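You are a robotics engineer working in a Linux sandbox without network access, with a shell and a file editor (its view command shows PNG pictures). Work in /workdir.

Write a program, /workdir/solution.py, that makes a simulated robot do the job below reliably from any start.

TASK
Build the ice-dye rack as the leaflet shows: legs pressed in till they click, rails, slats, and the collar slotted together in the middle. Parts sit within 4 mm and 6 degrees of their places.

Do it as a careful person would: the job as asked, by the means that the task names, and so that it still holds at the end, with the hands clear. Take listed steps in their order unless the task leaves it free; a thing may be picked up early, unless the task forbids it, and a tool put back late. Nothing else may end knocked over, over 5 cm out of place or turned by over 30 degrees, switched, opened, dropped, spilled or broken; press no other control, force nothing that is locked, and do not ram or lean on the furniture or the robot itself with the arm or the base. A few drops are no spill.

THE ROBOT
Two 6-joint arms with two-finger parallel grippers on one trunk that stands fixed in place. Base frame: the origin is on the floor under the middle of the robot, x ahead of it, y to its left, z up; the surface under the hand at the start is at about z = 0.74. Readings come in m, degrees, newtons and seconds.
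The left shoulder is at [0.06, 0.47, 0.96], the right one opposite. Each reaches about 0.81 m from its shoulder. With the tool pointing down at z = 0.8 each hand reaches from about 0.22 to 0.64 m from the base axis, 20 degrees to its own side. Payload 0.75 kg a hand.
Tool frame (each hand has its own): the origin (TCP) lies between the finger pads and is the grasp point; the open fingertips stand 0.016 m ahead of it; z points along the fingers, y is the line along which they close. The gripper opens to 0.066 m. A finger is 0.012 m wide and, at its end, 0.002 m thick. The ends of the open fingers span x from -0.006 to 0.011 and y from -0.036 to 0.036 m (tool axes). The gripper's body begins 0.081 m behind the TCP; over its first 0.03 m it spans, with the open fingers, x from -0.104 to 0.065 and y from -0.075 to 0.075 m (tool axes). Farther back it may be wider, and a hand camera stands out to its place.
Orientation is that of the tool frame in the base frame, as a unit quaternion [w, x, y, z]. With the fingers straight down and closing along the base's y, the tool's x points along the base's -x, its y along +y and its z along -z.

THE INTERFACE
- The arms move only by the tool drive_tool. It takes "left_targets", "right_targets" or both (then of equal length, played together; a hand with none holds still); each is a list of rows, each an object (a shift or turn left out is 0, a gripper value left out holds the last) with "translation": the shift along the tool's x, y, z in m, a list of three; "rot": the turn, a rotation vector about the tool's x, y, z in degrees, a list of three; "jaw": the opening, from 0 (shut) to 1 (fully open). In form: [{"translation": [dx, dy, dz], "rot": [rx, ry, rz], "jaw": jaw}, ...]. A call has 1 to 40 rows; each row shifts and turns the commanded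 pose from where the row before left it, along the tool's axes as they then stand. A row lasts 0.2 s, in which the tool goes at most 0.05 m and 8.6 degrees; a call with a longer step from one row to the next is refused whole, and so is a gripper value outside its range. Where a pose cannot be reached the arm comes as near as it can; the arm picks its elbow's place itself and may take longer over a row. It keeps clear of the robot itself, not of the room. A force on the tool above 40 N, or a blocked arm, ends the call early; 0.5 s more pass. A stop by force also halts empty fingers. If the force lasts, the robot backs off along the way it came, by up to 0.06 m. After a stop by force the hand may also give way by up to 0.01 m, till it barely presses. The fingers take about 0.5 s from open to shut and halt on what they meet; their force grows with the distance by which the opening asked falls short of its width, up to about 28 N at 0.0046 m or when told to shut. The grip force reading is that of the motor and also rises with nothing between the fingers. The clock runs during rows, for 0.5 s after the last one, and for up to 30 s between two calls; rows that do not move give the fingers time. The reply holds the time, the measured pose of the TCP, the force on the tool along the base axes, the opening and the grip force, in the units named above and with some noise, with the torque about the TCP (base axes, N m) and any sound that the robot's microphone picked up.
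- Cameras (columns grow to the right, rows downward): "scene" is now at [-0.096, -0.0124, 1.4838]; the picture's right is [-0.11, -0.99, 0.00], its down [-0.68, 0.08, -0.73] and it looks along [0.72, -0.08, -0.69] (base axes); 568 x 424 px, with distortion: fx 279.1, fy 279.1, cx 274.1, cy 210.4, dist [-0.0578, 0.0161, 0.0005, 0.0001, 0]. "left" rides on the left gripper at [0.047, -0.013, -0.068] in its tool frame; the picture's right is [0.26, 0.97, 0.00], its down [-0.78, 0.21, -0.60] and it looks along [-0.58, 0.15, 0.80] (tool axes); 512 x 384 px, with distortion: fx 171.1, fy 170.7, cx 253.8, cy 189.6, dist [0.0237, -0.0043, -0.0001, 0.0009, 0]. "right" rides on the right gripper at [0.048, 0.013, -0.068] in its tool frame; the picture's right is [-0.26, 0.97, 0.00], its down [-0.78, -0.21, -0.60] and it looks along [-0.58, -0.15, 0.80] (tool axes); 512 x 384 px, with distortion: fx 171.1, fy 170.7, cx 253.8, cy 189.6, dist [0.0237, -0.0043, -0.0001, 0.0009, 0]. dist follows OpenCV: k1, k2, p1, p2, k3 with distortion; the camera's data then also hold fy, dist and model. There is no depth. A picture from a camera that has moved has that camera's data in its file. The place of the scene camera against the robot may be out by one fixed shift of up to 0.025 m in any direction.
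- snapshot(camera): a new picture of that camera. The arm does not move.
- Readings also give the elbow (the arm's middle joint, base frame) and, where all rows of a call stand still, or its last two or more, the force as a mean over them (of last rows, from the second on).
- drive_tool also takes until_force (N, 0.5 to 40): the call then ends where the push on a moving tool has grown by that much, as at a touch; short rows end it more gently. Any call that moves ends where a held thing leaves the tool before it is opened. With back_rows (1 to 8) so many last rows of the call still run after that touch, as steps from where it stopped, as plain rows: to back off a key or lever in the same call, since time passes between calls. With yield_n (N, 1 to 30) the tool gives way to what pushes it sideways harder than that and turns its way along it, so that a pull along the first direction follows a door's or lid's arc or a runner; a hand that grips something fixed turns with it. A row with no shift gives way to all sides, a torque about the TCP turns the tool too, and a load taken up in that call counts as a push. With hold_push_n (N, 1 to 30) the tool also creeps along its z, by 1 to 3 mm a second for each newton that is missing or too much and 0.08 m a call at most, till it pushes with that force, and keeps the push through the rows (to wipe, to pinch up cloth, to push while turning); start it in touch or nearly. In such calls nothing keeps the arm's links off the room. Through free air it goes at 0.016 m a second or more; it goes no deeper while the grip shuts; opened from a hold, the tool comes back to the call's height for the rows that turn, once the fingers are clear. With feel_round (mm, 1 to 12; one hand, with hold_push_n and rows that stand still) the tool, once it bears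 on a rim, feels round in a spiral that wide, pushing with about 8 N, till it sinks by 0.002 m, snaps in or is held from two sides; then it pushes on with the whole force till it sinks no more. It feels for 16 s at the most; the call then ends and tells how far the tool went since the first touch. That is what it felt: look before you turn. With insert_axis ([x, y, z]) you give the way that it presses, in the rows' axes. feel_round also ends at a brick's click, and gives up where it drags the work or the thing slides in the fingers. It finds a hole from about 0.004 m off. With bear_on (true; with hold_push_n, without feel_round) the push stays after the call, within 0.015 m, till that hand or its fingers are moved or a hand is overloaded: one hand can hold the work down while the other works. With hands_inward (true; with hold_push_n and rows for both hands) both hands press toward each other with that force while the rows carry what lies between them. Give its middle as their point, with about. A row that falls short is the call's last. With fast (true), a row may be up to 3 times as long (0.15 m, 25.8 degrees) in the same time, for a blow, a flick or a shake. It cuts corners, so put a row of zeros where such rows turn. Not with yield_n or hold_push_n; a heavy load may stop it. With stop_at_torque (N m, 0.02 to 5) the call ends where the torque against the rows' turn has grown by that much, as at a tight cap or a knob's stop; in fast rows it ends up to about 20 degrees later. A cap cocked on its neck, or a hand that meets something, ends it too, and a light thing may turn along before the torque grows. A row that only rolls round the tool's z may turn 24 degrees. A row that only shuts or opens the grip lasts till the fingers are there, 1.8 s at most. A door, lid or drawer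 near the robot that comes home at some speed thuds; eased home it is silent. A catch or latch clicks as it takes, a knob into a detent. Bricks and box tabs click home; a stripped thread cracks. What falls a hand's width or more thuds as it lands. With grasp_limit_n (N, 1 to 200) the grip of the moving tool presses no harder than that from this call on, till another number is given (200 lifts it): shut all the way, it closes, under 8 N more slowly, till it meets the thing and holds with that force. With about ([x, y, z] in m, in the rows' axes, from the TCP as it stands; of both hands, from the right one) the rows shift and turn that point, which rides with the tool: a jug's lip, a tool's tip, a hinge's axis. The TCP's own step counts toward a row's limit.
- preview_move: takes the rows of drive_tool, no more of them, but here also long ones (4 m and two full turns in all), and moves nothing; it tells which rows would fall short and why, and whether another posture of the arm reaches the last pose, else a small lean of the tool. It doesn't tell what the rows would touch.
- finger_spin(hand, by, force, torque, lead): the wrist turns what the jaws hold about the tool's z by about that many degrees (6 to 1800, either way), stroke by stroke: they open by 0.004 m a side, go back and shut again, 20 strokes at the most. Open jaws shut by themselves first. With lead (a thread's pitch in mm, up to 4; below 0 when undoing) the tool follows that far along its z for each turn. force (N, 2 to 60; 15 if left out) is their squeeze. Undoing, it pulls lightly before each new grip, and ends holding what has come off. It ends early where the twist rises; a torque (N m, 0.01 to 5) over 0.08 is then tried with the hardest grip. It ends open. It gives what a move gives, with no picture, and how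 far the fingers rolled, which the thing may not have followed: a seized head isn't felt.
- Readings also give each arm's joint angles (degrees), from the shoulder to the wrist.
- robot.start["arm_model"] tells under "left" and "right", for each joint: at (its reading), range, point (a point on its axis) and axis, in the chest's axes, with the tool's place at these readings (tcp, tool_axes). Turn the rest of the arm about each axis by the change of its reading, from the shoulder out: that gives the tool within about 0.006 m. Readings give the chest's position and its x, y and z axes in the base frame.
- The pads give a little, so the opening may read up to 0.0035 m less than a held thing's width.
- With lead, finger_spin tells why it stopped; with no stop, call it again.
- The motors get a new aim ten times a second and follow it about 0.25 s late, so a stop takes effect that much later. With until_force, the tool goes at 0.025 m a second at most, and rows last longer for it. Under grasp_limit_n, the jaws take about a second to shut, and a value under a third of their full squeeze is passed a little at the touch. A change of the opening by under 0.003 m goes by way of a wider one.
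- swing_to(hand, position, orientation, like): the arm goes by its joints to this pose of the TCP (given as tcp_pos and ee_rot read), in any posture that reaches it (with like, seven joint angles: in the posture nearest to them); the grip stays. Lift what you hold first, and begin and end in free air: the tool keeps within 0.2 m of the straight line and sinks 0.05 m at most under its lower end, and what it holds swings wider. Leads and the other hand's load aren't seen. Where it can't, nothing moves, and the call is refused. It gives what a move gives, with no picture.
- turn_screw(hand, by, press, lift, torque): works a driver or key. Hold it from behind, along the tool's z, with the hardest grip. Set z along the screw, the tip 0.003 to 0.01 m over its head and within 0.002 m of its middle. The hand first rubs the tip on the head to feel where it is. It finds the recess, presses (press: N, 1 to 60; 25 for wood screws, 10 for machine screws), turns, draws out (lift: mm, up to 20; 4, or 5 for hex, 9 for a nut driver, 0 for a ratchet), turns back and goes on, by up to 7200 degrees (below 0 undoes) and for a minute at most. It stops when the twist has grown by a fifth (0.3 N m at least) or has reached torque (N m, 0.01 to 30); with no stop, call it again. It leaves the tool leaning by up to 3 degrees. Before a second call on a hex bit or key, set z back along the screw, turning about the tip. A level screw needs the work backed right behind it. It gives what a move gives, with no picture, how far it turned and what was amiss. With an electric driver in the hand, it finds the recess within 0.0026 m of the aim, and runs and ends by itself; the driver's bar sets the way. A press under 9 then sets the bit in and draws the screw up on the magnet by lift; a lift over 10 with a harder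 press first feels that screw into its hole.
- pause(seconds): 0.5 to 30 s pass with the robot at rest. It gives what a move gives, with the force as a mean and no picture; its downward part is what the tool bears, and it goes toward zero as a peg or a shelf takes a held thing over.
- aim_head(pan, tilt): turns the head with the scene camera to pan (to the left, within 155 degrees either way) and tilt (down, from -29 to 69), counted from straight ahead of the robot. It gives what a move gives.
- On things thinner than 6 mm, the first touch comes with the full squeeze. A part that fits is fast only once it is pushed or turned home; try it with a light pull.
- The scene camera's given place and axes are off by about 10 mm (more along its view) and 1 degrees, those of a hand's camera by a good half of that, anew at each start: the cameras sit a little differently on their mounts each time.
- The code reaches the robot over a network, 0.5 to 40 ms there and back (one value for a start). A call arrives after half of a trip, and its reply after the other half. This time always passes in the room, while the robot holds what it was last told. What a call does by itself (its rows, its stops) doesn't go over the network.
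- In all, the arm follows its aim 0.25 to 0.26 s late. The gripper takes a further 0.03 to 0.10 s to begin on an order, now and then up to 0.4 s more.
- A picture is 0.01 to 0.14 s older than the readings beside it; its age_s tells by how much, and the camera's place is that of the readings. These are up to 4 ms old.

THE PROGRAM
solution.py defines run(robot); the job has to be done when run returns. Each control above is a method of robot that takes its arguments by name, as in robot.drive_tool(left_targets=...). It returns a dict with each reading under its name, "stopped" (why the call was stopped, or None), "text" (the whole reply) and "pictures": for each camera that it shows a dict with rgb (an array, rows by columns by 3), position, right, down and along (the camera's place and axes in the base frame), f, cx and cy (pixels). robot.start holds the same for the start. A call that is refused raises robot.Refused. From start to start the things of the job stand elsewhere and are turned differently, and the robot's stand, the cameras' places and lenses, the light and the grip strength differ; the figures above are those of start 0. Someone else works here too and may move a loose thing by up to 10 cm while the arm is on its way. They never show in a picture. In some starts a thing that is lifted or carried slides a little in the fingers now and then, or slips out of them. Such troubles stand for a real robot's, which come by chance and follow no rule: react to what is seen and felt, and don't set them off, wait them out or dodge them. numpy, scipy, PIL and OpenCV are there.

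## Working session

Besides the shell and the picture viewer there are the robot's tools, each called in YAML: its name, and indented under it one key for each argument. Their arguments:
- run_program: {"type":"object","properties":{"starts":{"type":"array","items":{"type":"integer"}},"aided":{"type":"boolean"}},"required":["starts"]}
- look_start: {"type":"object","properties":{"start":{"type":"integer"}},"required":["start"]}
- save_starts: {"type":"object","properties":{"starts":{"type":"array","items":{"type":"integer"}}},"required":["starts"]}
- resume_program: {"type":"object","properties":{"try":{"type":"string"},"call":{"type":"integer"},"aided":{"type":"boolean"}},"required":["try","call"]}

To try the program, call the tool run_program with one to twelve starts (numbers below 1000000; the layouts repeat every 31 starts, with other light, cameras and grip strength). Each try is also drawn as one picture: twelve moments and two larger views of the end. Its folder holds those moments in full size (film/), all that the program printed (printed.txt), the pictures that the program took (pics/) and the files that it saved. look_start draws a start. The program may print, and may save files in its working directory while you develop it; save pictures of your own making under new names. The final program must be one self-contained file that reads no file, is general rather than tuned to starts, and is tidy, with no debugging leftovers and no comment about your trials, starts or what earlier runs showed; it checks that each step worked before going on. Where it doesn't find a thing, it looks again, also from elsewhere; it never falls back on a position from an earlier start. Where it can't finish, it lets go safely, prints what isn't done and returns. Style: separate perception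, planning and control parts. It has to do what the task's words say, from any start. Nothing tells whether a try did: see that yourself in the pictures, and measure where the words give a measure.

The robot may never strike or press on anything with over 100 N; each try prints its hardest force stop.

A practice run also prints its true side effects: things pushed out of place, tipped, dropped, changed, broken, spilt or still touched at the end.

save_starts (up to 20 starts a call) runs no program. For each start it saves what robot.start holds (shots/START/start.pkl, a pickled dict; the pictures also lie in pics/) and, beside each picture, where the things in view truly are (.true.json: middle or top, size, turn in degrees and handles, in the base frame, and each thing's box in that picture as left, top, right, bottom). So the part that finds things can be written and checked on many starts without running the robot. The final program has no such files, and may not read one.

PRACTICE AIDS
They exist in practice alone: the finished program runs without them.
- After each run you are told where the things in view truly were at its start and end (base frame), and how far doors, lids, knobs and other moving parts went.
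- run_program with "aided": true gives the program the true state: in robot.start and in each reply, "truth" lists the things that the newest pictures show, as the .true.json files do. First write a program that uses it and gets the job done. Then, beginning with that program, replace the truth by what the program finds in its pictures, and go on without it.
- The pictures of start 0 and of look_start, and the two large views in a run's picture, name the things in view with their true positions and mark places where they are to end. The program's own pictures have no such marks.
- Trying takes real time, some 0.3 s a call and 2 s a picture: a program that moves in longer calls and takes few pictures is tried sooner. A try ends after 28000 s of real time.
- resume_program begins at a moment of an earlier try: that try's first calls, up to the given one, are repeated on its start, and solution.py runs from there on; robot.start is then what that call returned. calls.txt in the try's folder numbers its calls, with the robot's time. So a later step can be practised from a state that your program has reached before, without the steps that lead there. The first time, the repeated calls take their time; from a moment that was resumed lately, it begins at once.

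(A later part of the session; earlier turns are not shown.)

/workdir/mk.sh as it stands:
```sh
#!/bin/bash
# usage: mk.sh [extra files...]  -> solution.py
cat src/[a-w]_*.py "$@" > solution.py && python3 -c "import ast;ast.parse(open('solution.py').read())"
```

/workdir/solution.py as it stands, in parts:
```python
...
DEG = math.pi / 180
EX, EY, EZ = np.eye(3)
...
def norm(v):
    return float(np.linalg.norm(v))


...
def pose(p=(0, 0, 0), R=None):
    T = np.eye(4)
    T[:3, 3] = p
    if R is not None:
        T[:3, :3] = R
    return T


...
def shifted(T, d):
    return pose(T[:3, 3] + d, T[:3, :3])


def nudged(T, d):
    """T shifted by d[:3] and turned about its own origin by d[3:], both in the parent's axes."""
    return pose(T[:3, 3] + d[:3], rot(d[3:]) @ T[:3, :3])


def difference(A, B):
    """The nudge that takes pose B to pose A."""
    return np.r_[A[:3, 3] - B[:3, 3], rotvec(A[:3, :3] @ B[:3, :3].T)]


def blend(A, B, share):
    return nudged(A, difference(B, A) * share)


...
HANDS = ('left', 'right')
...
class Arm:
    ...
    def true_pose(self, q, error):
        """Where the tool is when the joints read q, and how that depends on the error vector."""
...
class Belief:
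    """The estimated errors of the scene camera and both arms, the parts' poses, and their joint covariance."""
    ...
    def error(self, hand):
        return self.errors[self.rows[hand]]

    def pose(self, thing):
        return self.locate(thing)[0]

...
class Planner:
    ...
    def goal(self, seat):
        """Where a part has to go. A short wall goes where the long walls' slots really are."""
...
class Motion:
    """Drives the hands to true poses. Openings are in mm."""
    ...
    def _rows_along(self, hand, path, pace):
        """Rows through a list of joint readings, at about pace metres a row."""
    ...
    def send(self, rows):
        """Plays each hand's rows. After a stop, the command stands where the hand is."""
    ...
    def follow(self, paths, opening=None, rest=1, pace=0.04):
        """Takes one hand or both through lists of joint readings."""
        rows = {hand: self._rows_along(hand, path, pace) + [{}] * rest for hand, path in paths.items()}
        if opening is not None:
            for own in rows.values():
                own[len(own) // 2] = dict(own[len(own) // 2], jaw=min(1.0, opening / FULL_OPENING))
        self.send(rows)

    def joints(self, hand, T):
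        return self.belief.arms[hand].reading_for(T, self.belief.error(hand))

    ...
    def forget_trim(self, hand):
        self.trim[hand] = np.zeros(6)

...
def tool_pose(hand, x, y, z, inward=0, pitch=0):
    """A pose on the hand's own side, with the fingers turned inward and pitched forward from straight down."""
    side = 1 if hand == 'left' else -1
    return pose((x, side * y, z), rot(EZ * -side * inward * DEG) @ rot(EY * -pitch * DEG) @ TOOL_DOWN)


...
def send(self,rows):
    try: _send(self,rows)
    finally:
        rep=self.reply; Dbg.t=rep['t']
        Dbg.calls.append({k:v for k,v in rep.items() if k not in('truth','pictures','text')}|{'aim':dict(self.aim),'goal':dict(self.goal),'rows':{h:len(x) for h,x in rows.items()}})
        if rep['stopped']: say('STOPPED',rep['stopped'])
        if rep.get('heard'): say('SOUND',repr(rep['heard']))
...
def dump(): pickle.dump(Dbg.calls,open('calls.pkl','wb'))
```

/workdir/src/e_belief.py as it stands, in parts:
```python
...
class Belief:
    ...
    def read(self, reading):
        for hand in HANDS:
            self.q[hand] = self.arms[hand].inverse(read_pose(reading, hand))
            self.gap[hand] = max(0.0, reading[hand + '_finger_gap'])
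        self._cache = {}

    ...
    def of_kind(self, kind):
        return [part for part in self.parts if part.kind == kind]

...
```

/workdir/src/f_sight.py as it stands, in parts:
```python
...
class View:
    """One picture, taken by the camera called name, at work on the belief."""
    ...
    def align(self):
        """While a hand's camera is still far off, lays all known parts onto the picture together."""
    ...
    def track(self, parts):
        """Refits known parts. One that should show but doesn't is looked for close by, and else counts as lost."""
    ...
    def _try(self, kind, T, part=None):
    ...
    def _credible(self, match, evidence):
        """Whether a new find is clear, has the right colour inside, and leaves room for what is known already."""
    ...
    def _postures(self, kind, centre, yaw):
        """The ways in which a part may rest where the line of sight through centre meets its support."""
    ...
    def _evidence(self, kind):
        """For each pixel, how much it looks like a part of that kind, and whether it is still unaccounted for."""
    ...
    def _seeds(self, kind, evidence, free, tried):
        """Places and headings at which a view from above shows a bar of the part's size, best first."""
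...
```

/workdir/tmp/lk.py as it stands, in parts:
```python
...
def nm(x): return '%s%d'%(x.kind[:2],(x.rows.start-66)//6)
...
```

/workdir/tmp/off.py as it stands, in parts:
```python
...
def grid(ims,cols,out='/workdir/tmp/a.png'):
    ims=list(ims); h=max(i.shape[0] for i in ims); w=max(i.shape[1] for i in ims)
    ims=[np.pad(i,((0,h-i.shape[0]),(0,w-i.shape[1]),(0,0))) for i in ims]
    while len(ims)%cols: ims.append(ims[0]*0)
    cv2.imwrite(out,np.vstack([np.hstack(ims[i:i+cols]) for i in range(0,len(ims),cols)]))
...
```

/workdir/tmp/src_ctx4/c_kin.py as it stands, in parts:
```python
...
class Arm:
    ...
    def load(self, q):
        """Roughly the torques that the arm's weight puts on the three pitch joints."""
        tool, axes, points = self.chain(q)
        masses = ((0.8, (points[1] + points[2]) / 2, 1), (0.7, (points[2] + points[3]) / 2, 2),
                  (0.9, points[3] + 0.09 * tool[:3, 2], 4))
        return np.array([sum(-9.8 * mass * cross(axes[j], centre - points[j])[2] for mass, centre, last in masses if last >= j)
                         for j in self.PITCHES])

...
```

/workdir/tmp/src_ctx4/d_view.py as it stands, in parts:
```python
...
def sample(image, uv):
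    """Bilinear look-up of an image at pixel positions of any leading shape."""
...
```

```bash
cd /workdir; cp solution.py tmp/solution_015.py; cat > tmp/x_ctl.py <<'EOF'


import pickle
def run(robot):
    b=Belief(robot.start); m=Motion(robot,b); log=[]
    Motion.LAG_MIDDLE=np.array([0,-0.7,0.1,0,-0.1,0])*DEG; Motion.LAG_SWING=np.array([0.15,1.0,0.35,0.17,0.2,0.17])*DEG
    rng=np.random.default_rng(int(robot.start['left_tcp_pos'][0]*1e4))
    def lines(Ts,wiggle=0,rest=0):
        rows={}
        for h,T in Ts.items():
            start=b.arms[h].true_pose(m.goal[h],b.error(h))[0]; n=max(1,math.ceil(norm(T[:3,3]-start[:3,3])/0.015))
            rows[h]=m._rows_along(h,[m.joints(h,blend(start,T,(i+1)/n)) for i in range(n)],0.04)
            for k in range(wiggle): rows[h]+=[{'translation':[0.0002,0,0]},{'translation':[-0.0002,0,0]}]
            rows[h]+=[{}]*rest
        m.send(rows)
    for place in [(0.45,0.17,0.91,0,0),(0.58,0.2,0.91,10,25),(0.36,0.22,0.91,60,0)]:
        G={h:tool_pose(h,*place) for h in HANDS}
        m.follow({h:[m.joints(h,shifted(G[h],EZ*0.04))] for h in HANDS},20)
        for rep in range(2):
            for variant in rng.permutation(5):
                for h in HANDS: m.forget_trim(h)
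                d={h:rng.normal(size=6)*[.01,.01,0,0,0,.05] for h in HANDS}; goal={h:nudged(G[h],d[h]) for h in HANDS}
                lines({h:shifted(goal[h],EZ*0.045) for h in HANDS})
                lines({h:shifted(goal[h],EZ*0.018) for h in HANDS})
                level={h:0.018 for h in HANDS}; ct={h:np.zeros(6) for h in HANDS}
                for step in range(6):
                    Ts={}
                    for h in HANDS:
                        err=difference(shifted(goal[h],EZ*level[h]),b.pose(h))
                        log.append((place,int(variant),h,step,err))
                        height=level[h]-err[2]
                        level[h]=min(level[h],height)-0.003; T=shifted(goal[h],EZ*level[h])
                        if variant in (0,4):
                            m.trim[h]=(m.trim[h]+0.5*(m.joints(h,shifted(goal[h],EZ*(level[h]+0.003)))-b.q[h])).clip(-1.2*DEG,1.2*DEG)
                        else:
                            g={1:0.5,2:0.85,3:0.25}[variant]
                            ct[h]+=np.array([g,g,0.3*(err[2]<0),0.2,0.2,g])*err
                            m.trim[h]=m.joints(h,nudged(T,ct[h]))-m.joints(h,T)
                        Ts[h]=T
                    lines(Ts,wiggle=2*(variant==4))
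                for h in HANDS: log.append((place,int(variant),h,6,difference(shifted(goal[h],EZ*level[h]),b.pose(h))))
    pickle.dump(log,open('ctl.pkl','wb'))
EOF
./mk.sh tmp/x_ctl.py
```

```text
(no output)
```

run_program:
  starts: [9,12,14,10]
  aided: true

```text
start 9: the program ran to its end; ended at 235 s after 243 calls; force stops 0; side effects: none; picture: runs/016_start9/film.png
truly, at the start (base frame, m): drip pan middle [0.477, -0.135, 0.761], turned -90.0 degrees; notched rail middle [0.328, 0.04, 0.76], turned 93.0 degrees; notched rail middle [0.372, 0.14, 0.76], turned -90.0 degrees; rack slat middle [0.507, 0.235, 0.761], turned -90.0 degrees; rack slat middle [0.507, 0.19, 0.761], turned -90.0 degrees; rack slat middle [0.507, 0.145, 0.761], turned -90.0 degrees; rack slat middle [0.507, 0.1, 0.761], turned -90.0 degrees; rack slat middle [0.507, 0.055, 0.761], turned -90.0 degrees; long collar wall middle [0.315, -0.407, 0.769], turned -104.0 degrees; short collar wall middle [0.517, -0.44, 0.769], turned -180.0 degrees; long collar wall middle [0.392, -0.41, 0.769], turned -90.0 degrees; short collar wall middle [0.474, -0.536, 0.769], turned 118.0 degrees; rack leg middle [0.617, -0.233, 0.781], turned 8.0 degrees; rack leg middle [0.328, -0.127, 0.781], turned -133.0 degrees; rack leg middle [0.604, -0.281, 0.781], turned 9.0 degrees; rack leg middle [0.298, -0.213, 0.781], turned 113.0 degrees
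truly, at the end (base frame, m): drip pan middle [0.477, -0.135, 0.761], turned -90.0 degrees; notched rail middle [0.328, 0.04, 0.76], turned 93.0 degrees; notched rail middle [0.372, 0.14, 0.76], turned -90.0 degrees; rack slat middle [0.507, 0.235, 0.761], turned -90.0 degrees; rack slat middle [0.507, 0.19, 0.761], turned -90.0 degrees; rack slat middle [0.507, 0.145, 0.761], turned -90.0 degrees; rack slat middle [0.507, 0.1, 0.761], turned -90.0 degrees; rack slat middle [0.507, 0.055, 0.761], turned -90.0 degrees; long collar wall middle [0.315, -0.407, 0.769], turned -104.0 degrees; short collar wall middle [0.517, -0.44, 0.769], turned -180.0 degrees; long collar wall middle [0.392, -0.41, 0.769], turned -90.0 degrees; short collar wall middle [0.474, -0.536, 0.769], turned 118.0 degrees; rack leg middle [0.617, -0.233, 0.781], turned 8.0 degrees; rack leg middle [0.328, -0.127, 0.781], turned -133.0 degrees; rack leg middle [0.604, -0.281, 0.781], turned 9.0 degrees; rack leg middle [0.298, -0.213, 0.781], turned 113.0 degrees

start 12: the program ran to its end; ended at 235 s after 243 calls; force stops 0; side effects: none; picture: runs/016_start12/film.png
truly, at the start (base frame, m): drip pan middle [0.527, -0.035, 0.761], turned -90.0 degrees; notched rail middle [0.367, 0.24, 0.76], turned -90.0 degrees; notched rail middle [0.425, 0.387, 0.759], turned 89.0 degrees; rack slat middle [0.557, 0.335, 0.761], turned -90.0 degrees; rack slat middle [0.557, 0.29, 0.761], turned -90.0 degrees; rack slat middle [0.557, 0.245, 0.761], turned -90.0 degrees; rack slat middle [0.557, 0.2, 0.761], turned -90.0 degrees; rack slat middle [0.557, 0.155, 0.761], turned -90.0 degrees; long collar wall middle [0.347, -0.363, 0.769], turned -98.0 degrees; short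 collar wall middle [0.383, -0.106, 0.769], turned 72.0 degrees; long collar wall middle [0.447, -0.28, 0.769], turned 99.0 degrees; short collar wall middle [0.466, -0.492, 0.76], turned 20.0 degrees; rack leg middle [0.567, -0.208, 0.781], turned 90.0 degrees; rack leg middle [0.498, -0.273, 0.781], turned 101.0 degrees; rack leg middle [0.643, -0.281, 0.781], turned -55.0 degrees; rack leg middle [0.666, -0.19, 0.781], turned 77.0 degrees
truly, at the end (base frame, m): drip pan middle [0.527, -0.035, 0.761], turned -90.0 degrees; notched rail middle [0.367, 0.24, 0.76], turned -90.0 degrees; notched rail middle [0.425, 0.387, 0.759], turned 89.0 degrees; rack slat middle [0.557, 0.335, 0.761], turned -90.0 degrees; rack slat middle [0.557, 0.29, 0.761], turned -90.0 degrees; rack slat middle [0.557, 0.245, 0.761], turned -90.0 degrees; rack slat middle [0.557, 0.2, 0.761], turned -90.0 degrees; rack slat middle [0.557, 0.155, 0.761], turned -90.0 degrees; long collar wall middle [0.347, -0.363, 0.769], turned -98.0 degrees; short collar wall middle [0.383, -0.106, 0.769], turned 72.0 degrees; long collar wall middle [0.447, -0.28, 0.769], turned 99.0 degrees; short collar wall middle [0.466, -0.492, 0.76], turned 20.0 degrees; rack leg middle [0.567, -0.208, 0.781], turned 90.0 degrees; rack leg middle [0.498, -0.273, 0.781], turned 101.0 degrees; rack leg middle [0.643, -0.281, 0.781], turned -55.0 degrees; rack leg middle [0.666, -0.19, 0.781], turned 77.0 degrees

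start 14: the program ran to its end; ended at 235 s after 243 calls; force stops 0; side effects: none; picture: runs/016_start14/film.png
truly, at the start (base frame, m): drip pan middle [0.408, -0.061, 0.761], turned 167.0 degrees; notched rail middle [0.303, 0.337, 0.76], turned -105.0 degrees; notched rail middle [0.372, 0.24, 0.76], turned -90.0 degrees; rack slat middle [0.507, 0.335, 0.761], turned -90.0 degrees; rack slat middle [0.521, 0.288, 0.761], turned -82.0 degrees; rack slat middle [0.507, 0.245, 0.761], turned -90.0 degrees; rack slat middle [0.507, 0.2, 0.761], turned -90.0 degrees; rack slat middle [0.49, 0.144, 0.758], turned 109.0 degrees; long collar wall middle [0.434, -0.468, 0.767], turned 126.0 degrees; short collar wall middle [0.429, -0.33, 0.769], turned 0.0 degrees; long collar wall middle [0.482, -0.365, 0.769], turned 0.0 degrees; short collar wall middle [0.596, -0.19, 0.769], turned -84.0 degrees; rack leg middle [0.538, -0.426, 0.781], turned 121.0 degrees; rack leg middle [0.3, -0.247, 0.781], turned -5.0 degrees; rack leg middle [0.582, -0.329, 0.781], turned -134.0 degrees; rack leg middle [0.387, -0.258, 0.781], turned -81.0 degrees
truly, at the end (base frame, m): drip pan middle [0.408, -0.061, 0.761], turned 167.0 degrees; notched rail middle [0.303, 0.337, 0.76], turned -105.0 degrees; notched rail middle [0.372, 0.24, 0.76], turned -90.0 degrees; rack slat middle [0.507, 0.335, 0.761], turned -90.0 degrees; rack slat middle [0.521, 0.288, 0.761], turned -82.0 degrees; rack slat middle [0.507, 0.245, 0.761], turned -90.0 degrees; rack slat middle [0.507, 0.2, 0.761], turned -90.0 degrees; rack slat middle [0.49, 0.144, 0.758], turned 109.0 degrees; long collar wall middle [0.434, -0.468, 0.767], turned 126.0 degrees; short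 collar wall middle [0.429, -0.33, 0.769], turned 0.0 degrees; long collar wall middle [0.482, -0.365, 0.769], turned 0.0 degrees; short collar wall middle [0.596, -0.19, 0.769], turned -84.0 degrees; rack leg middle [0.538, -0.426, 0.781], turned 121.0 degrees; rack leg middle [0.3, -0.247, 0.781], turned -5.0 degrees; rack leg middle [0.582, -0.329, 0.781], turned -134.0 degrees; rack leg middle [0.387, -0.258, 0.781], turned -81.0 degrees

start 10: the program ran to its end; ended at 230 s after 243 calls; force stops 0; side effects: none; picture: runs/016_start10/film.png
truly, at the start (base frame, m): drip pan middle [0.439, -0.035, 0.761], turned 2.0 degrees; notched rail middle [0.367, 0.29, 0.76], turned -90.0 degrees; notched rail middle [0.328, 0.226, 0.76], turned 88.0 degrees; rack slat middle [0.488, 0.446, 0.753], turned 90.0 degrees; rack slat middle [0.574, 0.249, 0.761], turned -98.0 degrees; rack slat middle [0.557, 0.295, 0.761], turned -90.0 degrees; rack slat middle [0.484, 0.131, 0.755], turned 97.0 degrees; rack slat middle [0.419, 0.258, 0.755], turned -164.0 degrees; long collar wall middle [0.398, -0.182, 0.769], turned 176.0 degrees; short collar wall middle [0.472, -0.286, 0.769], turned -179.0 degrees; long collar wall middle [0.476, -0.439, 0.76], turned -171.0 degrees; short collar wall middle [0.565, -0.323, 0.769], turned 5.0 degrees; rack leg middle [0.651, 0.091, 0.781], turned -54.0 degrees; rack leg middle [0.348, -0.321, 0.781], turned 125.0 degrees; rack leg middle [0.557, -0.197, 0.781], turned -69.0 degrees; rack leg middle [0.611, -0.043, 0.781], turned 117.0 degrees
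truly, at the end (base frame, m): drip pan middle [0.439, -0.035, 0.761], turned 2.0 degrees; notched rail middle [0.367, 0.29, 0.76], turned -90.0 degrees; notched rail middle [0.328, 0.226, 0.76], turned 88.0 degrees; rack slat middle [0.488, 0.446, 0.753], turned 90.0 degrees; rack slat middle [0.574, 0.249, 0.761], turned -98.0 degrees; rack slat middle [0.557, 0.295, 0.761], turned -90.0 degrees; rack slat middle [0.484, 0.131, 0.755], turned 97.0 degrees; rack slat middle [0.419, 0.258, 0.755], turned -164.0 degrees; long collar wall middle [0.398, -0.182, 0.769], turned 176.0 degrees; short collar wall middle [0.472, -0.286, 0.769], turned -179.0 degrees; long collar wall middle [0.476, -0.439, 0.76], turned -171.0 degrees; short collar wall middle [0.565, -0.323, 0.769], turned 5.0 degrees; rack leg middle [0.651, 0.091, 0.781], turned -54.0 degrees; rack leg middle [0.348, -0.321, 0.781], turned 125.0 degrees; rack leg middle [0.557, -0.197, 0.781], turned -69.0 degrees; rack leg middle [0.611, -0.043, 0.781], turned 117.0 degrees
```

```bash
cd /workdir; cat > tmp/c6.py <<'EOF'
import pickle,glob,sys,numpy as np
np.set_printoptions(precision=2,suppress=True,linewidth=200)
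L=[r for f in glob.glob(f'/workdir/runs/{sys.argv[1]}_*/ctl.pkl') for r in pickle.load(open(f,'rb'))]
for v in sorted({r[1] for r in L}):
    print('variant',v)
    for name,fn in (('lat rms',lambda e:np.sqrt((e[:,:2]**2).sum(1).mean())*1000),('lat p90',lambda e:np.percentile(np.linalg.norm(e[:,:2],axis=1),90)*1000),('z mean',lambda e:-e[:,2].mean()*1000),('z p5',lambda e:np.percentile(-e[:,2],5)*1000),('z p95',lambda e:np.percentile(-e[:,2],95)*1000),('tilt',lambda e:np.degrees(np.sqrt((e[:,3:5]**2).sum(1).mean()))),('yaw',lambda e:np.degrees(np.sqrt((e[:,5]**2).mean())))):
        print('  %-8s'%name,np.array([fn(np.array([r[4] for r in L if r[1]==v and r[3]==s])) for s in sorted({r[3] for r in L})]))
for p in sorted({r[0] for r in L}):
    e=np.array([r[4] for r in L if r[0]==p and r[3]>=3]); e0=np.array([r[4] for r in L if r[0]==p and r[3]==0 and r[2]=='right']); print(p,np.sqrt((e**2).mean(0))*[1e3,1e3,1e3,57,57,57],e0.mean(0)*[1e3,1e3,1e3,57,57,57])
EOF
python3 tmp/c6.py 016
```

```text
variant 0
  lat rms  [1.52 1.26 0.93 0.92 0.85 0.73 0.68]
  lat p90  [2.02 1.81 1.46 1.46 1.29 1.03 1.01]
  z mean   [ 2.65  0.57  0.06 -0.02 -0.16 -0.47 -0.45]
  z p5     [-1.86 -2.27 -2.13 -2.33 -2.1  -2.27 -2.1 ]
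  z p95    [5.3  2.26 1.33 0.96 0.9  0.6  0.7 ]
  tilt     [0.5  0.37 0.26 0.2  0.16 0.21 0.22]
  yaw      [0.15 0.16 0.16 0.19 0.21 0.14 0.17]
variant 1
  lat rms  [1.43 1.21 1.02 0.93 0.83 0.8  0.72]
  lat p90  [2.01 1.88 1.44 1.35 1.39 1.32 1.07]
  z mean   [ 2.54  0.98  0.82  0.29  0.33 -0.01 -0.24]
  z p5     [-1.07 -2.8  -2.3  -2.66 -2.17 -2.36 -2.57]
  z p95    [5.07 3.16 2.53 1.86 1.7  1.16 0.93]
  tilt     [0.49 0.43 0.39 0.31 0.29 0.27 0.24]
  yaw      [0.17 0.17 0.17 0.17 0.18 0.18 0.17]
variant 2
  lat rms  [1.55 1.12 0.73 1.   0.79 0.88 0.78]
  lat p90  [2.41 1.87 1.14 1.56 1.31 1.24 1.17]
  z mean   [ 2.57  0.78  0.4   0.45  0.07 -0.08 -0.13]
  z p5     [-2.39 -2.29 -3.   -2.29 -2.8  -2.49 -2.78]
  z p95    [5.06 2.73 2.3  1.76 1.63 1.13 1.  ]
  tilt     [0.55 0.44 0.42 0.33 0.29 0.26 0.23]
  yaw      [0.18 0.16 0.14 0.18 0.17 0.18 0.14]
variant 3
  lat rms  [1.28 1.14 0.99 0.93 0.91 0.83 0.72]
  lat p90  [1.84 1.64 1.39 1.32 1.33 1.26 1.03]
  z mean   [ 2.36  1.14  0.86  0.45  0.3   0.1  -0.01]
  z p5     [-1.96 -2.37 -2.16 -2.36 -2.39 -2.13 -2.33]
  z p95    [4.86 2.9  2.56 2.   1.66 1.46 1.26]
  tilt     [0.51 0.42 0.41 0.35 0.29 0.25 0.21]
  yaw      [0.17 0.16 0.17 0.17 0.16 0.15 0.14]
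variant 4
  lat rms  [1.32 1.13 1.05 0.84 0.76 0.75 0.66]
  lat p90  [1.96 1.6  1.51 1.21 1.06 1.05 0.96]
  z mean   [ 2.47 -0.55 -0.45 -0.49 -0.51 -0.56 -0.82]
  z p5     [-1.9  -3.09 -2.7  -2.99 -3.1  -3.13 -2.92]
  z p95    [5.32 1.09 1.2  1.03 1.1  0.86 0.63]
  tilt     [0.55 0.35 0.23 0.24 0.17 0.23 0.22]
  yaw      [0.19 0.18 0.18 0.14 0.17 0.17 0.16]
(0.36, 0.22, 0.91, 60, 0) [0.48 0.53 1.05 0.23 0.13 0.14] [ 0.41 -0.53 -3.66 -0.45  0.34 -0.03]
(0.45, 0.17, 0.91, 0, 0) [0.5  0.54 1.16 0.18 0.17 0.16] [-0.06 -0.03 -3.14 -0.24  0.2   0.08]
(0.58, 0.2, 0.91, 10, 25) [0.61 0.77 1.41 0.19 0.16 0.2 ] [ 0.52 -0.51 -2.42 -0.33 -0.07 -0.01]
```

```bash
cd /workdir; RAW=1 S=1 C=4 timeout 300 python3 tmp/lk.py 015_start12 162 164 165 166
```

```text
162 left pa1:0.76/0.2 lo5:0.65/0.6 sl14:0.95/0.5 sl10:0.91/0.6 sl11:0.95/0.6 ra2:0.78/0.3
164 left pa1:0.71/0.1 lo5:0.74/1.0 lo4:0.80/0.9 sl12:0.90/0.7 sl14:0.91/0.7 sl10:0.94/0.7 sl11:0.95/0.7
165 right bo0:0.94/0.3 pa1:0.84/0.5 ra2:0.78/0.8 ra3:0.77/0.3 lo4:0.92/0.5 lo5:0.87/1.0 sl10:0.80/0.6 sl11:0.96/0.6 sl12:0.90/0.8 sl13:0.92/0.8 sl14:0.94/0.7 le20:0.60/0.2
166 right lo5:0.86/0.7 pa1:0.75/0.2 lo4:0.87/0.8 sl12:0.87/0.7 sl13:0.86/0.6 sl14:0.89/0.7 sl10:0.78/0.7
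```

View /workdir/tmp/a.png

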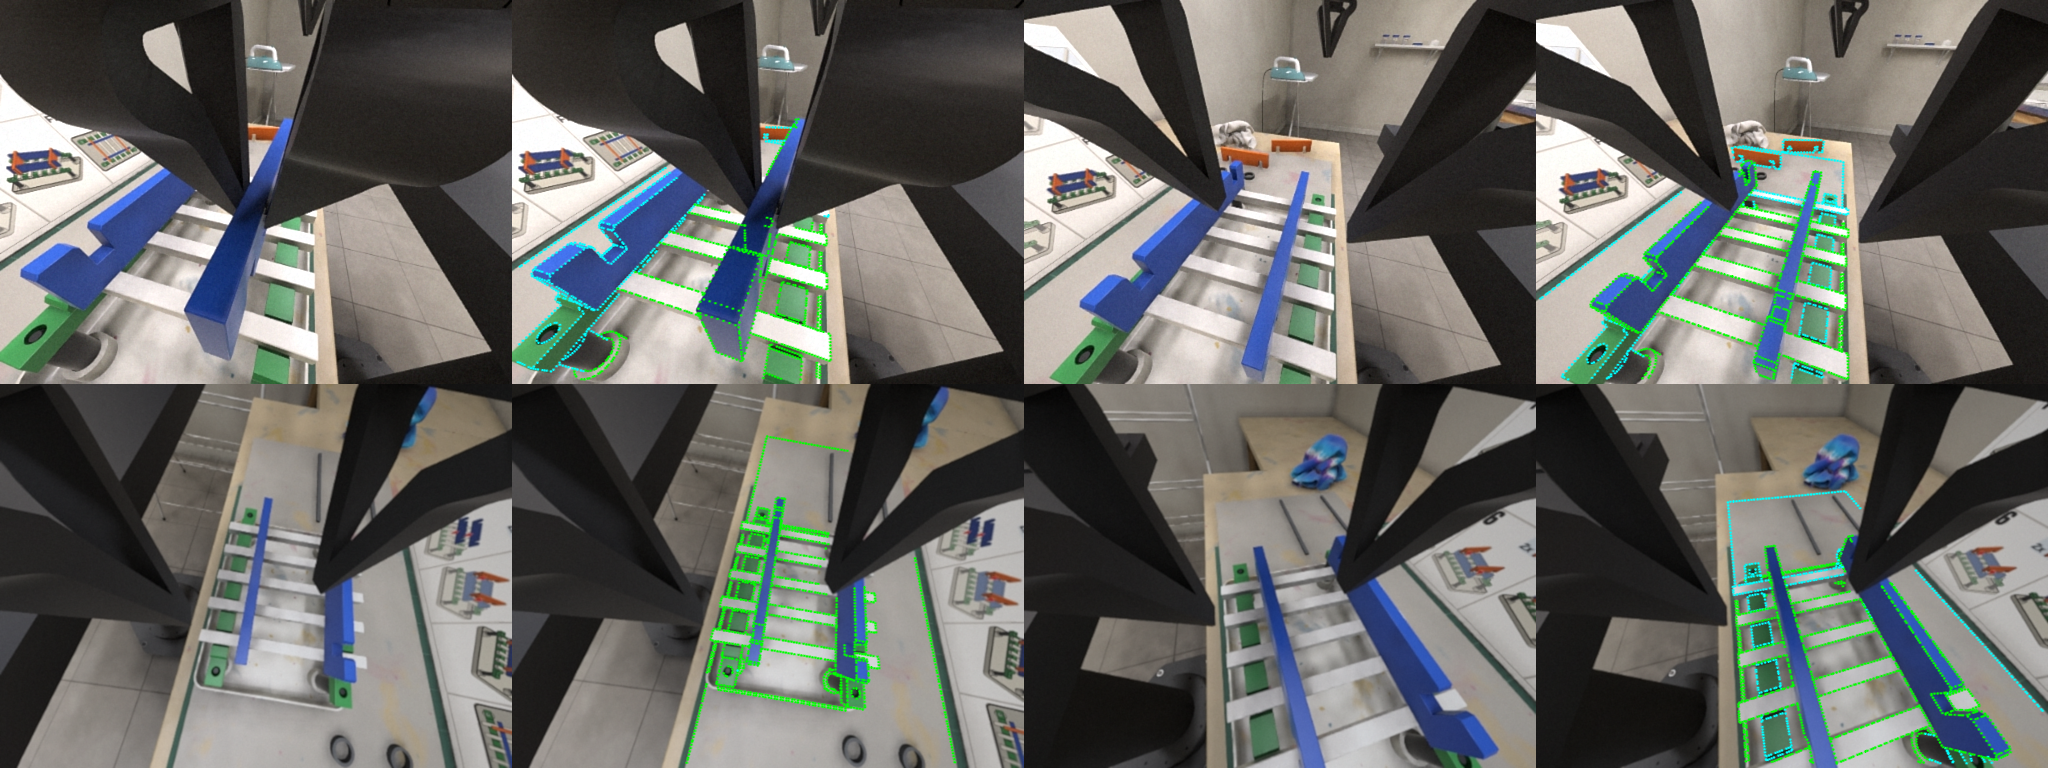

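```bash
cd /workdir; sed -n '764,778p;799,820p' runs/015_start12/debug.txt | grep look | sed 's/  */ /g' | cut -c1-150; RAW=1 S=1 C=4 timeout 300 python3 tmp/lk.py 015_start12 151 157 158 160
```

```text
 782.8 45 look 151 right lo5:0.83/0.8 d[-1.3 -0.4 -4.8] [-168.9 -1.7 53.7] pa1:0.76/0.5 d[ 0.3 -0.3 -0.2] [-0.1 -0. 0.1] sh7:0.56/0.6 bad lo4:0.94/0.5
 784.9 45 look 152 right lo4:0.86/0.9 d[0.4 0.2 0. ] [ 0.3 -1.6 -0.1] pa1:0.73/0.6 d[ 0.2 0.3 -0.8] [-0. -0.1 -0. ] lo5:0.82/0.7 le18:0.86/0.4 le20:0.
 786.8 45 look 153 right lo4:0.89/0.7 d[-0.2 0.5 -0.1] [-0.9 1. -0.1] pa1:0.74/0.2 d[0.2 0.3 0.5] [-0. 0. -0.] lo5:0.64/0.5 le18:0.91/0.2 sh7:0.28/0.4
 815.5 46 look 157 right lo5:0.94/0.6 d[ 2.1 -1.9 2.3] [ 3.8 -2.5 -1. ] sh7:0.94/0.7 sh8:0.98/1.0
 817.2 46 look 158 right lo5:0.87/0.6 d[-4.5 1.2 -0. ] [-3.2 3.7 0.5] sh7:0.95/0.2 sh8:0.94/0.8
 828.6 46 look 159 right lo5:0.82/0.4 d[ 1.2 0.3 -1.8] [0.2 0.4 0.5] lo4:0.86/0.2 sl12:0.85/0.1 sl14:0.93/0.2 sl10:0.83/0.1
 833.1 47 look 160 left lo5:0.86/0.5 d[ 2.3 -1. 0.3] [0.1 0.4 0.3] pa1:0.88/0.4 d[ 1.8 -1.7 0.8] [0.2 0.2 0.2] lo4:0.93/0.2 sl14:0.97/0.6 sl10:0.98/0.
 834.7 47 look 161 left lo5:0.80/0.5 d[-0. -0. 0.2] [0. 0.1 0. ] pa1:0.82/0.3 d[-0.2 0.1 -0. ] [ 0. -0. -0.] sl12:0.82/0.2 sl14:0.95/0.3 sl13:0.78/0.1
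151 right lo5:0.83/0.8 pa1:0.76/0.5 sh7:0.56/0.6! lo4:0.94/0.5 le20:0.85/0.4 le18:0.81/0.5 ra2:0.59/0.6!
157 right lo5:0.94/0.6 sh7:0.94/0.7 sh8:0.98/1.0
158 right lo5:0.87/0.6 sh7:0.95/0.2 sh8:0.94/0.8
160 left lo5:0.86/0.5 pa1:0.88/0.4 lo4:0.93/0.2 sl14:0.97/0.6 sl10:0.98/0.7 sl11:0.98/0.7 sl12:0.97/0.6
```

View /workdir/tmp/a.png

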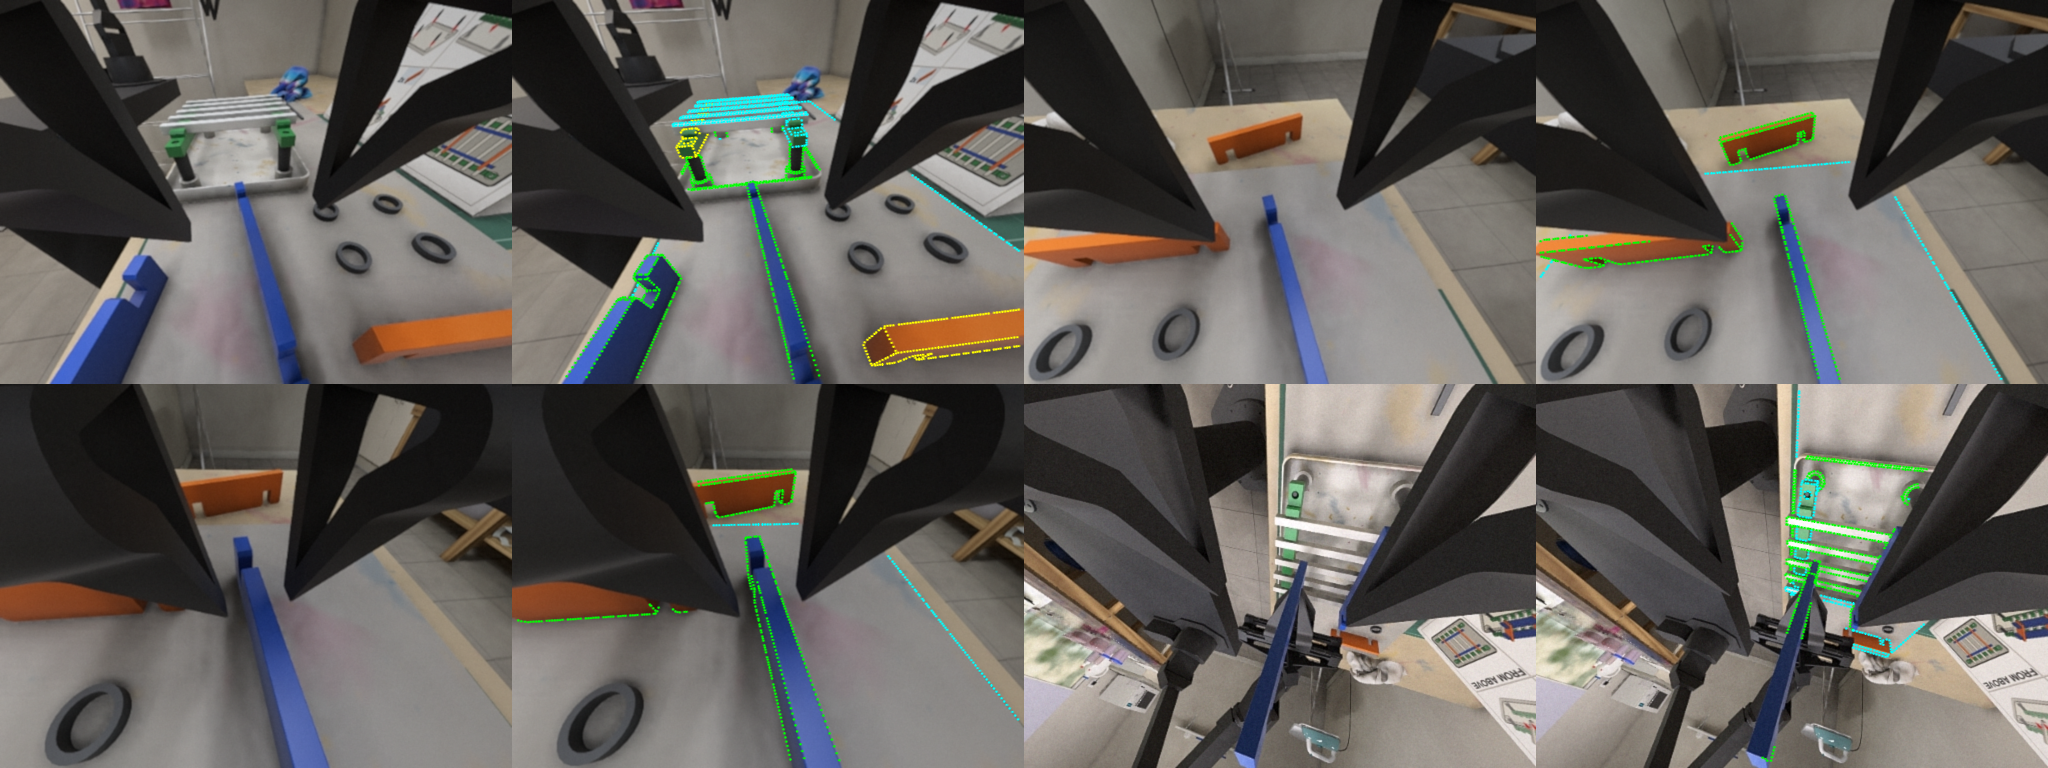

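```bash
cd /workdir; head -3 tmp/table.txt | cut -c1-900; python3 - <<'EOF'
import json,glob,collections
C=collections.defaultdict(collections.Counter)
for s in range(31):
    seen={}
    for f in glob.glob(f'shots/{s}/pics/*.true.json'):
        d=json.load(open(f)); d=d if isinstance(d,list) else d.get('things',d)
        for t in d:
            seen[(t['name'],tuple(t.get('centre',t.get('top',[0]))))]=t.get('tilt')
    for (n,c),tilt in seen.items():
        if tilt is not None: C[n][int(round(tilt/5)*5)]+=1
for n in C: print(n,sorted(C[n].items()))
EOF
RAW=1 S=1 C=4 timeout 300 python3 tmp/lk.py 015_start10 3 22 25 26
```

```text
== start 0 L [0.3728, 0.1893, 0.9813] R [0.345, -0.0793, 1.0344] head [-6.4, 43.4] 16
   drip pan           [0.485, -0.026, 0.761] yaw   173 tilt   0 z [0.749, 0.773] 
   long collar wall   [0.349, -0.276, 0.769] yaw  -110 tilt   0 z [0.749, 0.789] 
drip pan [(0, 31)]
notched rail [(0, 61), (5, 1)]
rack slat [(0, 141), (5, 12), (90, 1), (95, 1)]
long collar wall [(0, 59), (5, 3)]
short collar wall [(0, 51), (5, 6), (90, 4), (105, 1)]
rack leg [(0, 117), (90, 7)]
3 right bo0:0.86/0.2 pa1:0.86/0.3 lo4:0.93/0.9 lo5:0.96/0.7 sh7:0.76/1.0 sh8:0.96/1.0
22 right bo0:0.84/0.3 pa1:0.81/0.3 lo4:0.82/0.1 lo5:0.92/0.7 sh7:0.84/1.0 sh8:0.96/1.0
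25 right bo0:0.71/0.3 pa1:0.90/0.3 lo4:0.96/0.9 lo5:0.91/0.8 sh7:0.75/0.3 sh8:0.91/1.0 le20:0.00/1.0!
26 left bo0:0.91/0.2 pa1:0.85/0.3 lo5:0.84/0.1 sl10:0.96/0.4 sl11:0.82/0.1 le19:0.88/0.7
```

View /workdir/tmp/a.png

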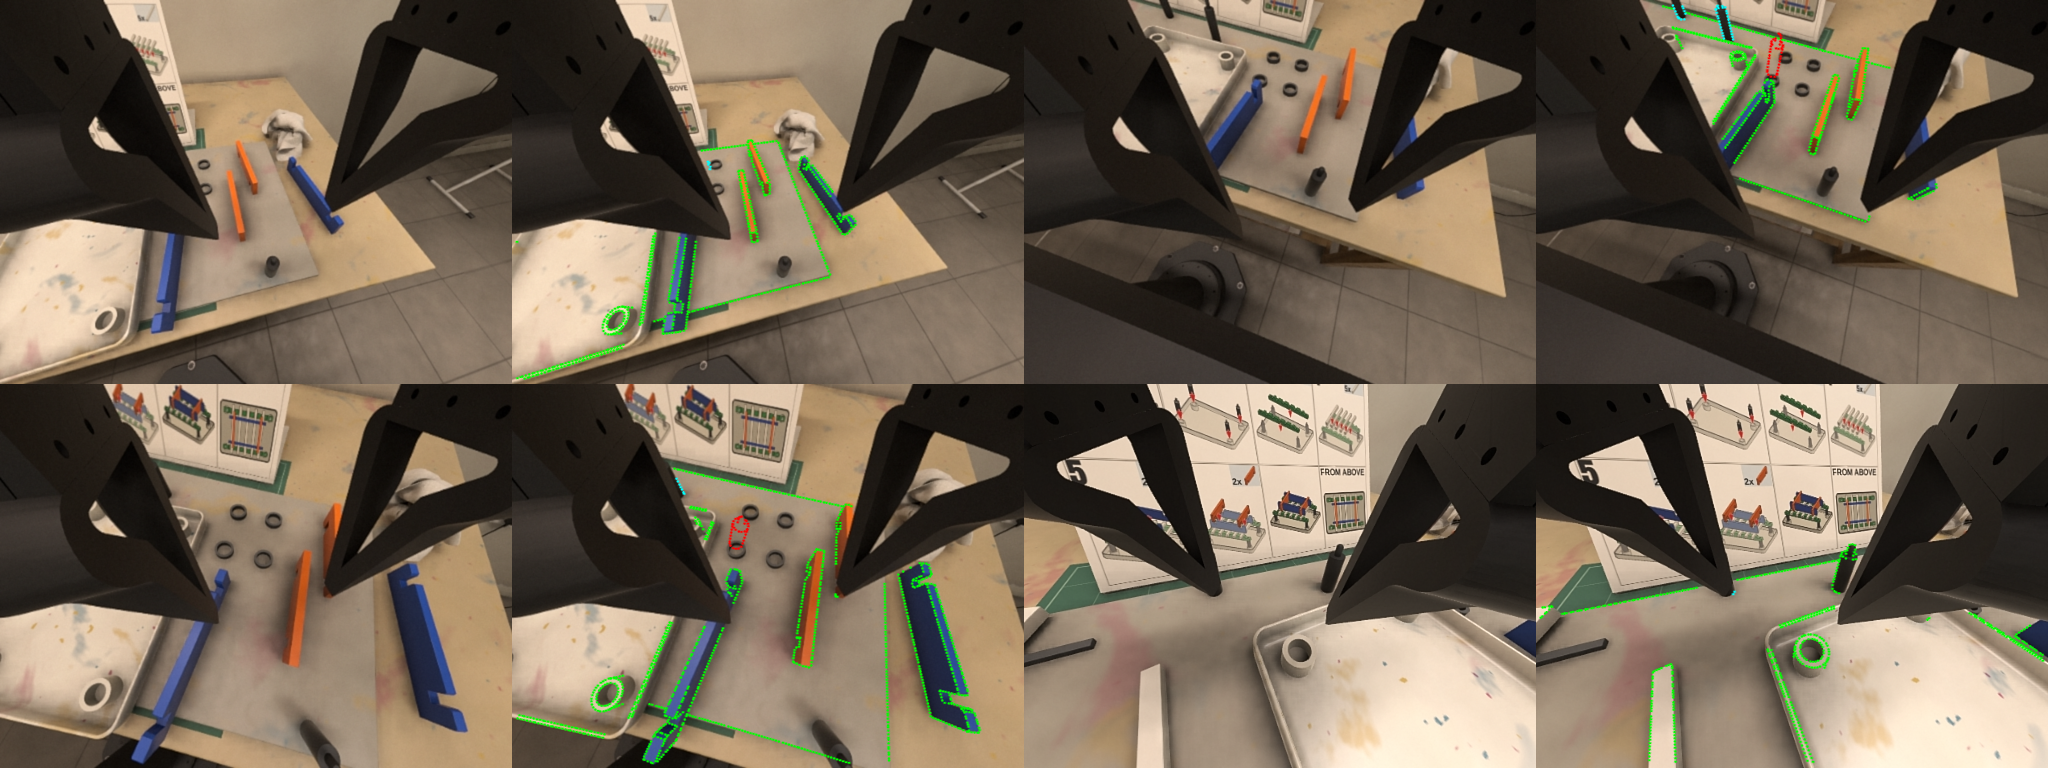

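```bash
cd /workdir; cat > tmp/d1.py <<'EOF'
exec(open('/workdir/tmp/lk.py').read())
run=sys.argv[1]; kind=sys.argv[2]; ims=[]
for n in map(int,sys.argv[3:]):
    b,camera,data,parts,search,truth=load(run,n)
    v=View(b,camera,data)
    if camera in HANDS: v.align()
    v.track(parts)
    print('look',n,search,[(nm(p),p.lost,None if p.local is None else (b.pose(p)[:3,3]*1000).round().tolist()) for p in b.of_kind(kind)])
    ev,free=v._evidence(kind)
    ims.append(cv2.cvtColor((ev*free*255).astype(np.uint8),cv2.COLOR_GRAY2BGR)[::-1,::-1])
    for centre,yaw in v._seeds(kind,ev,free,[]):
        print(' seed',centre*1000,round(yaw/DEG))
        for T in v._postures(kind,centre,yaw):
            m=v._try(kind,T)
            if m.score>0.3:
                e=m.edges; print('    z%.2f score %.2f bal %.2f seen %.2f size %.0f inside %.2f cred %s'%(T[2,2],m.score,m.balance,m.seen,m.size,sample(ev*free,(e.uv-1.4*e.normal)[e.rim]).mean(),v._credible(m,ev*free)),m.pose[:3,3]*1000)
grid(ims,3)
EOF
timeout 300 python3 tmp/d1.py 015_start10 leg 3 22
```

```text
look 3 ['pan', 'rail', 'long wall', 'short wall', 'slat', 'leg'] [('le17', False, [574.0, -207.0, 756.0]), ('le18', True, None), ('le19', True, None), ('le20', True, None), ('le21', True, None), ('le22', True, None)]
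 seed [ 285. -273.  762.] 90
    z0.00 score 0.66 bal 0.20 seen 1.00 size 96 inside 0.47 cred False [ 282.59 -269.39  746.68]
    z0.00 score 0.61 bal 0.23 seen 1.00 size 96 inside 0.37 cred False [ 282.43 -281.31  748.05]
 seed [ 285. -252.  762.] 90
    z0.00 score 0.65 bal 0.16 seen 1.00 size 97 inside 0.45 cred False [ 283.06 -227.24  748.76]
    z0.00 score 0.67 bal 0.15 seen 1.00 size 94 inside 0.44 cred False [ 282.97 -234.25  747.52]
 seed [ 288. -147.  762.] 90
    z1.00 score 0.33 bal 0.17 seen 1.00 size 93 inside 0.53 cred False [ 285.97 -167.63  779.42]
    z0.00 score 0.60 bal 0.13 seen 1.00 size 114 inside 0.38 cred False [ 283.95 -140.16  746.3 ]
    z0.00 score 0.68 bal 0.19 seen 1.00 size 115 inside 0.39 cred False [ 283.68 -162.25  745.04]
 seed [ 288. -168.  762.] 90
    z1.00 score 0.34 bal 0.13 seen 1.00 size 89 inside 0.55 cred False [ 286.01 -170.7   781.33]
    z0.00 score 0.65 bal 0.25 seen 1.00 size 110 inside 0.42 cred False [ 283.59 -176.32  746.5 ]
    z0.00 score 0.68 bal 0.19 seen 1.00 size 108 inside 0.39 cred False [ 283.62 -174.67  746.18]
 seed [ 288. -201.  762.] 90
    z0.00 score 0.65 bal 0.14 seen 1.00 size 105 inside 0.39 cred False [ 283.39 -198.57  747.47]
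    z0.00 score 0.67 bal 0.18 seen 1.00 size 102 inside 0.37 cred False [ 283.39 -195.01  746.19]
 seed [ 288. -225.  762.] 90
    z1.00 score 0.35 bal 0.22 seen 1.00 size 66 inside 0.55 cred False [ 285.14 -226.3   779.62]
    z0.00 score 0.65 bal 0.14 seen 1.00 size 100 inside 0.44 cred False [ 283.02 -229.91  748.11]
    z0.00 score 0.69 bal 0.21 seen 1.00 size 99 inside 0.38 cred False [ 283.14 -217.77  747.71]
 seed [ 288. -126.  762.] 75
    z1.00 score 0.35 bal 0.22 seen 1.00 size 102 inside 0.53 cred False [ 286.02 -150.95  777.04]
    z0.00 score 0.60 bal 0.10 seen 0.97 size 109 inside 0.37 cred False [ 283.94 -136.5   745.33]
    z0.00 score 0.66 bal 0.13 seen 0.90 size 99 inside 0.36 cred False [ 283.91 -140.19  744.27]
look 22 ['leg'] [('le17', False, [332.0, 24.0, 790.0]), ('le18', False, [653.0, 83.0, 781.0]), ('le19', False, [611.0, -51.0, 781.0]), ('le20', True, [532.0, -185.0, 794.0]), ('le21', True, None), ('le22', True, None)]
 seed [ 354. -327.  762.] 165
    z1.00 score 0.86 bal 0.92 seen 1.00 size 64 inside 0.25 cred False [ 344.24 -326.01  779.4 ]
    z0.00 score 0.56 bal 0.59 seen 1.00 size 72 inside 0.26 cred False [ 356.13 -328.44  754.21]
    z0.00 score 0.75 bal 0.73 seen 1.00 size 72 inside 0.23 cred False [ 363.27 -329.46  754.19]
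 seed [ 375. -327.  762.] 0
    z1.00 score 0.85 bal 0.90 seen 1.00 size 64 inside 0.27 cred False [ 345.19 -326.2   777.76]
    z0.00 score 0.75 bal 0.72 seen 1.00 size 70 inside 0.25 cred False [ 364.35 -329.74  752.11]
    z0.00 score 0.56 bal 0.63 seen 1.00 size 68 inside 0.32 cred False [ 357.61 -328.31  754.31]
 seed [ 333. -327.  762.] 0
    z1.00 score 0.87 bal 0.94 seen 1.00 size 63 inside 0.24 cred False [ 343.47 -325.88  780.74]
    z0.00 score 0.74 bal 0.71 seen 1.00 size 76 inside 0.22 cred False [ 362.28 -329.46  755.96]
    z0.00 score 0.49 bal 0.52 seen 1.00 size 75 inside 0.16 cred False [ 344.31 -326.03  759.11]
 seed [ 291. -384.  762.] 15
    z1.00 score 0.47 bal 0.23 seen 1.00 size 72 inside 0.37 cred False [ 269.51 -394.1   783.1 ]
 seed [ 348. -345.  762.] 90
    z1.00 score 0.86 bal 0.92 seen 1.00 size 64 inside 0.26 cred False [ 344.26 -326.02  779.35]
 seed [ 354. -309.  762.] 75
    z1.00 score 0.86 bal 0.92 seen 1.00 size 62 inside 0.25 cred False [ 344.11 -325.98  779.64]
 seed [ 288. -411.  762.] 150
    z1.00 score 0.45 bal 0.26 seen 1.00 size 79 inside 0.33 cred False [ 270.17 -396.9   777.54]
    z0.00 score 0.41 bal 0.24 seen 1.00 size 88 inside 0.56 cred False [ 278.2  -405.87  753.17]
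    z0.00 score 0.34 bal 0.36 seen 1.00 size 89 inside 0.42 cred False [ 269.04 -389.73  759.17]
```

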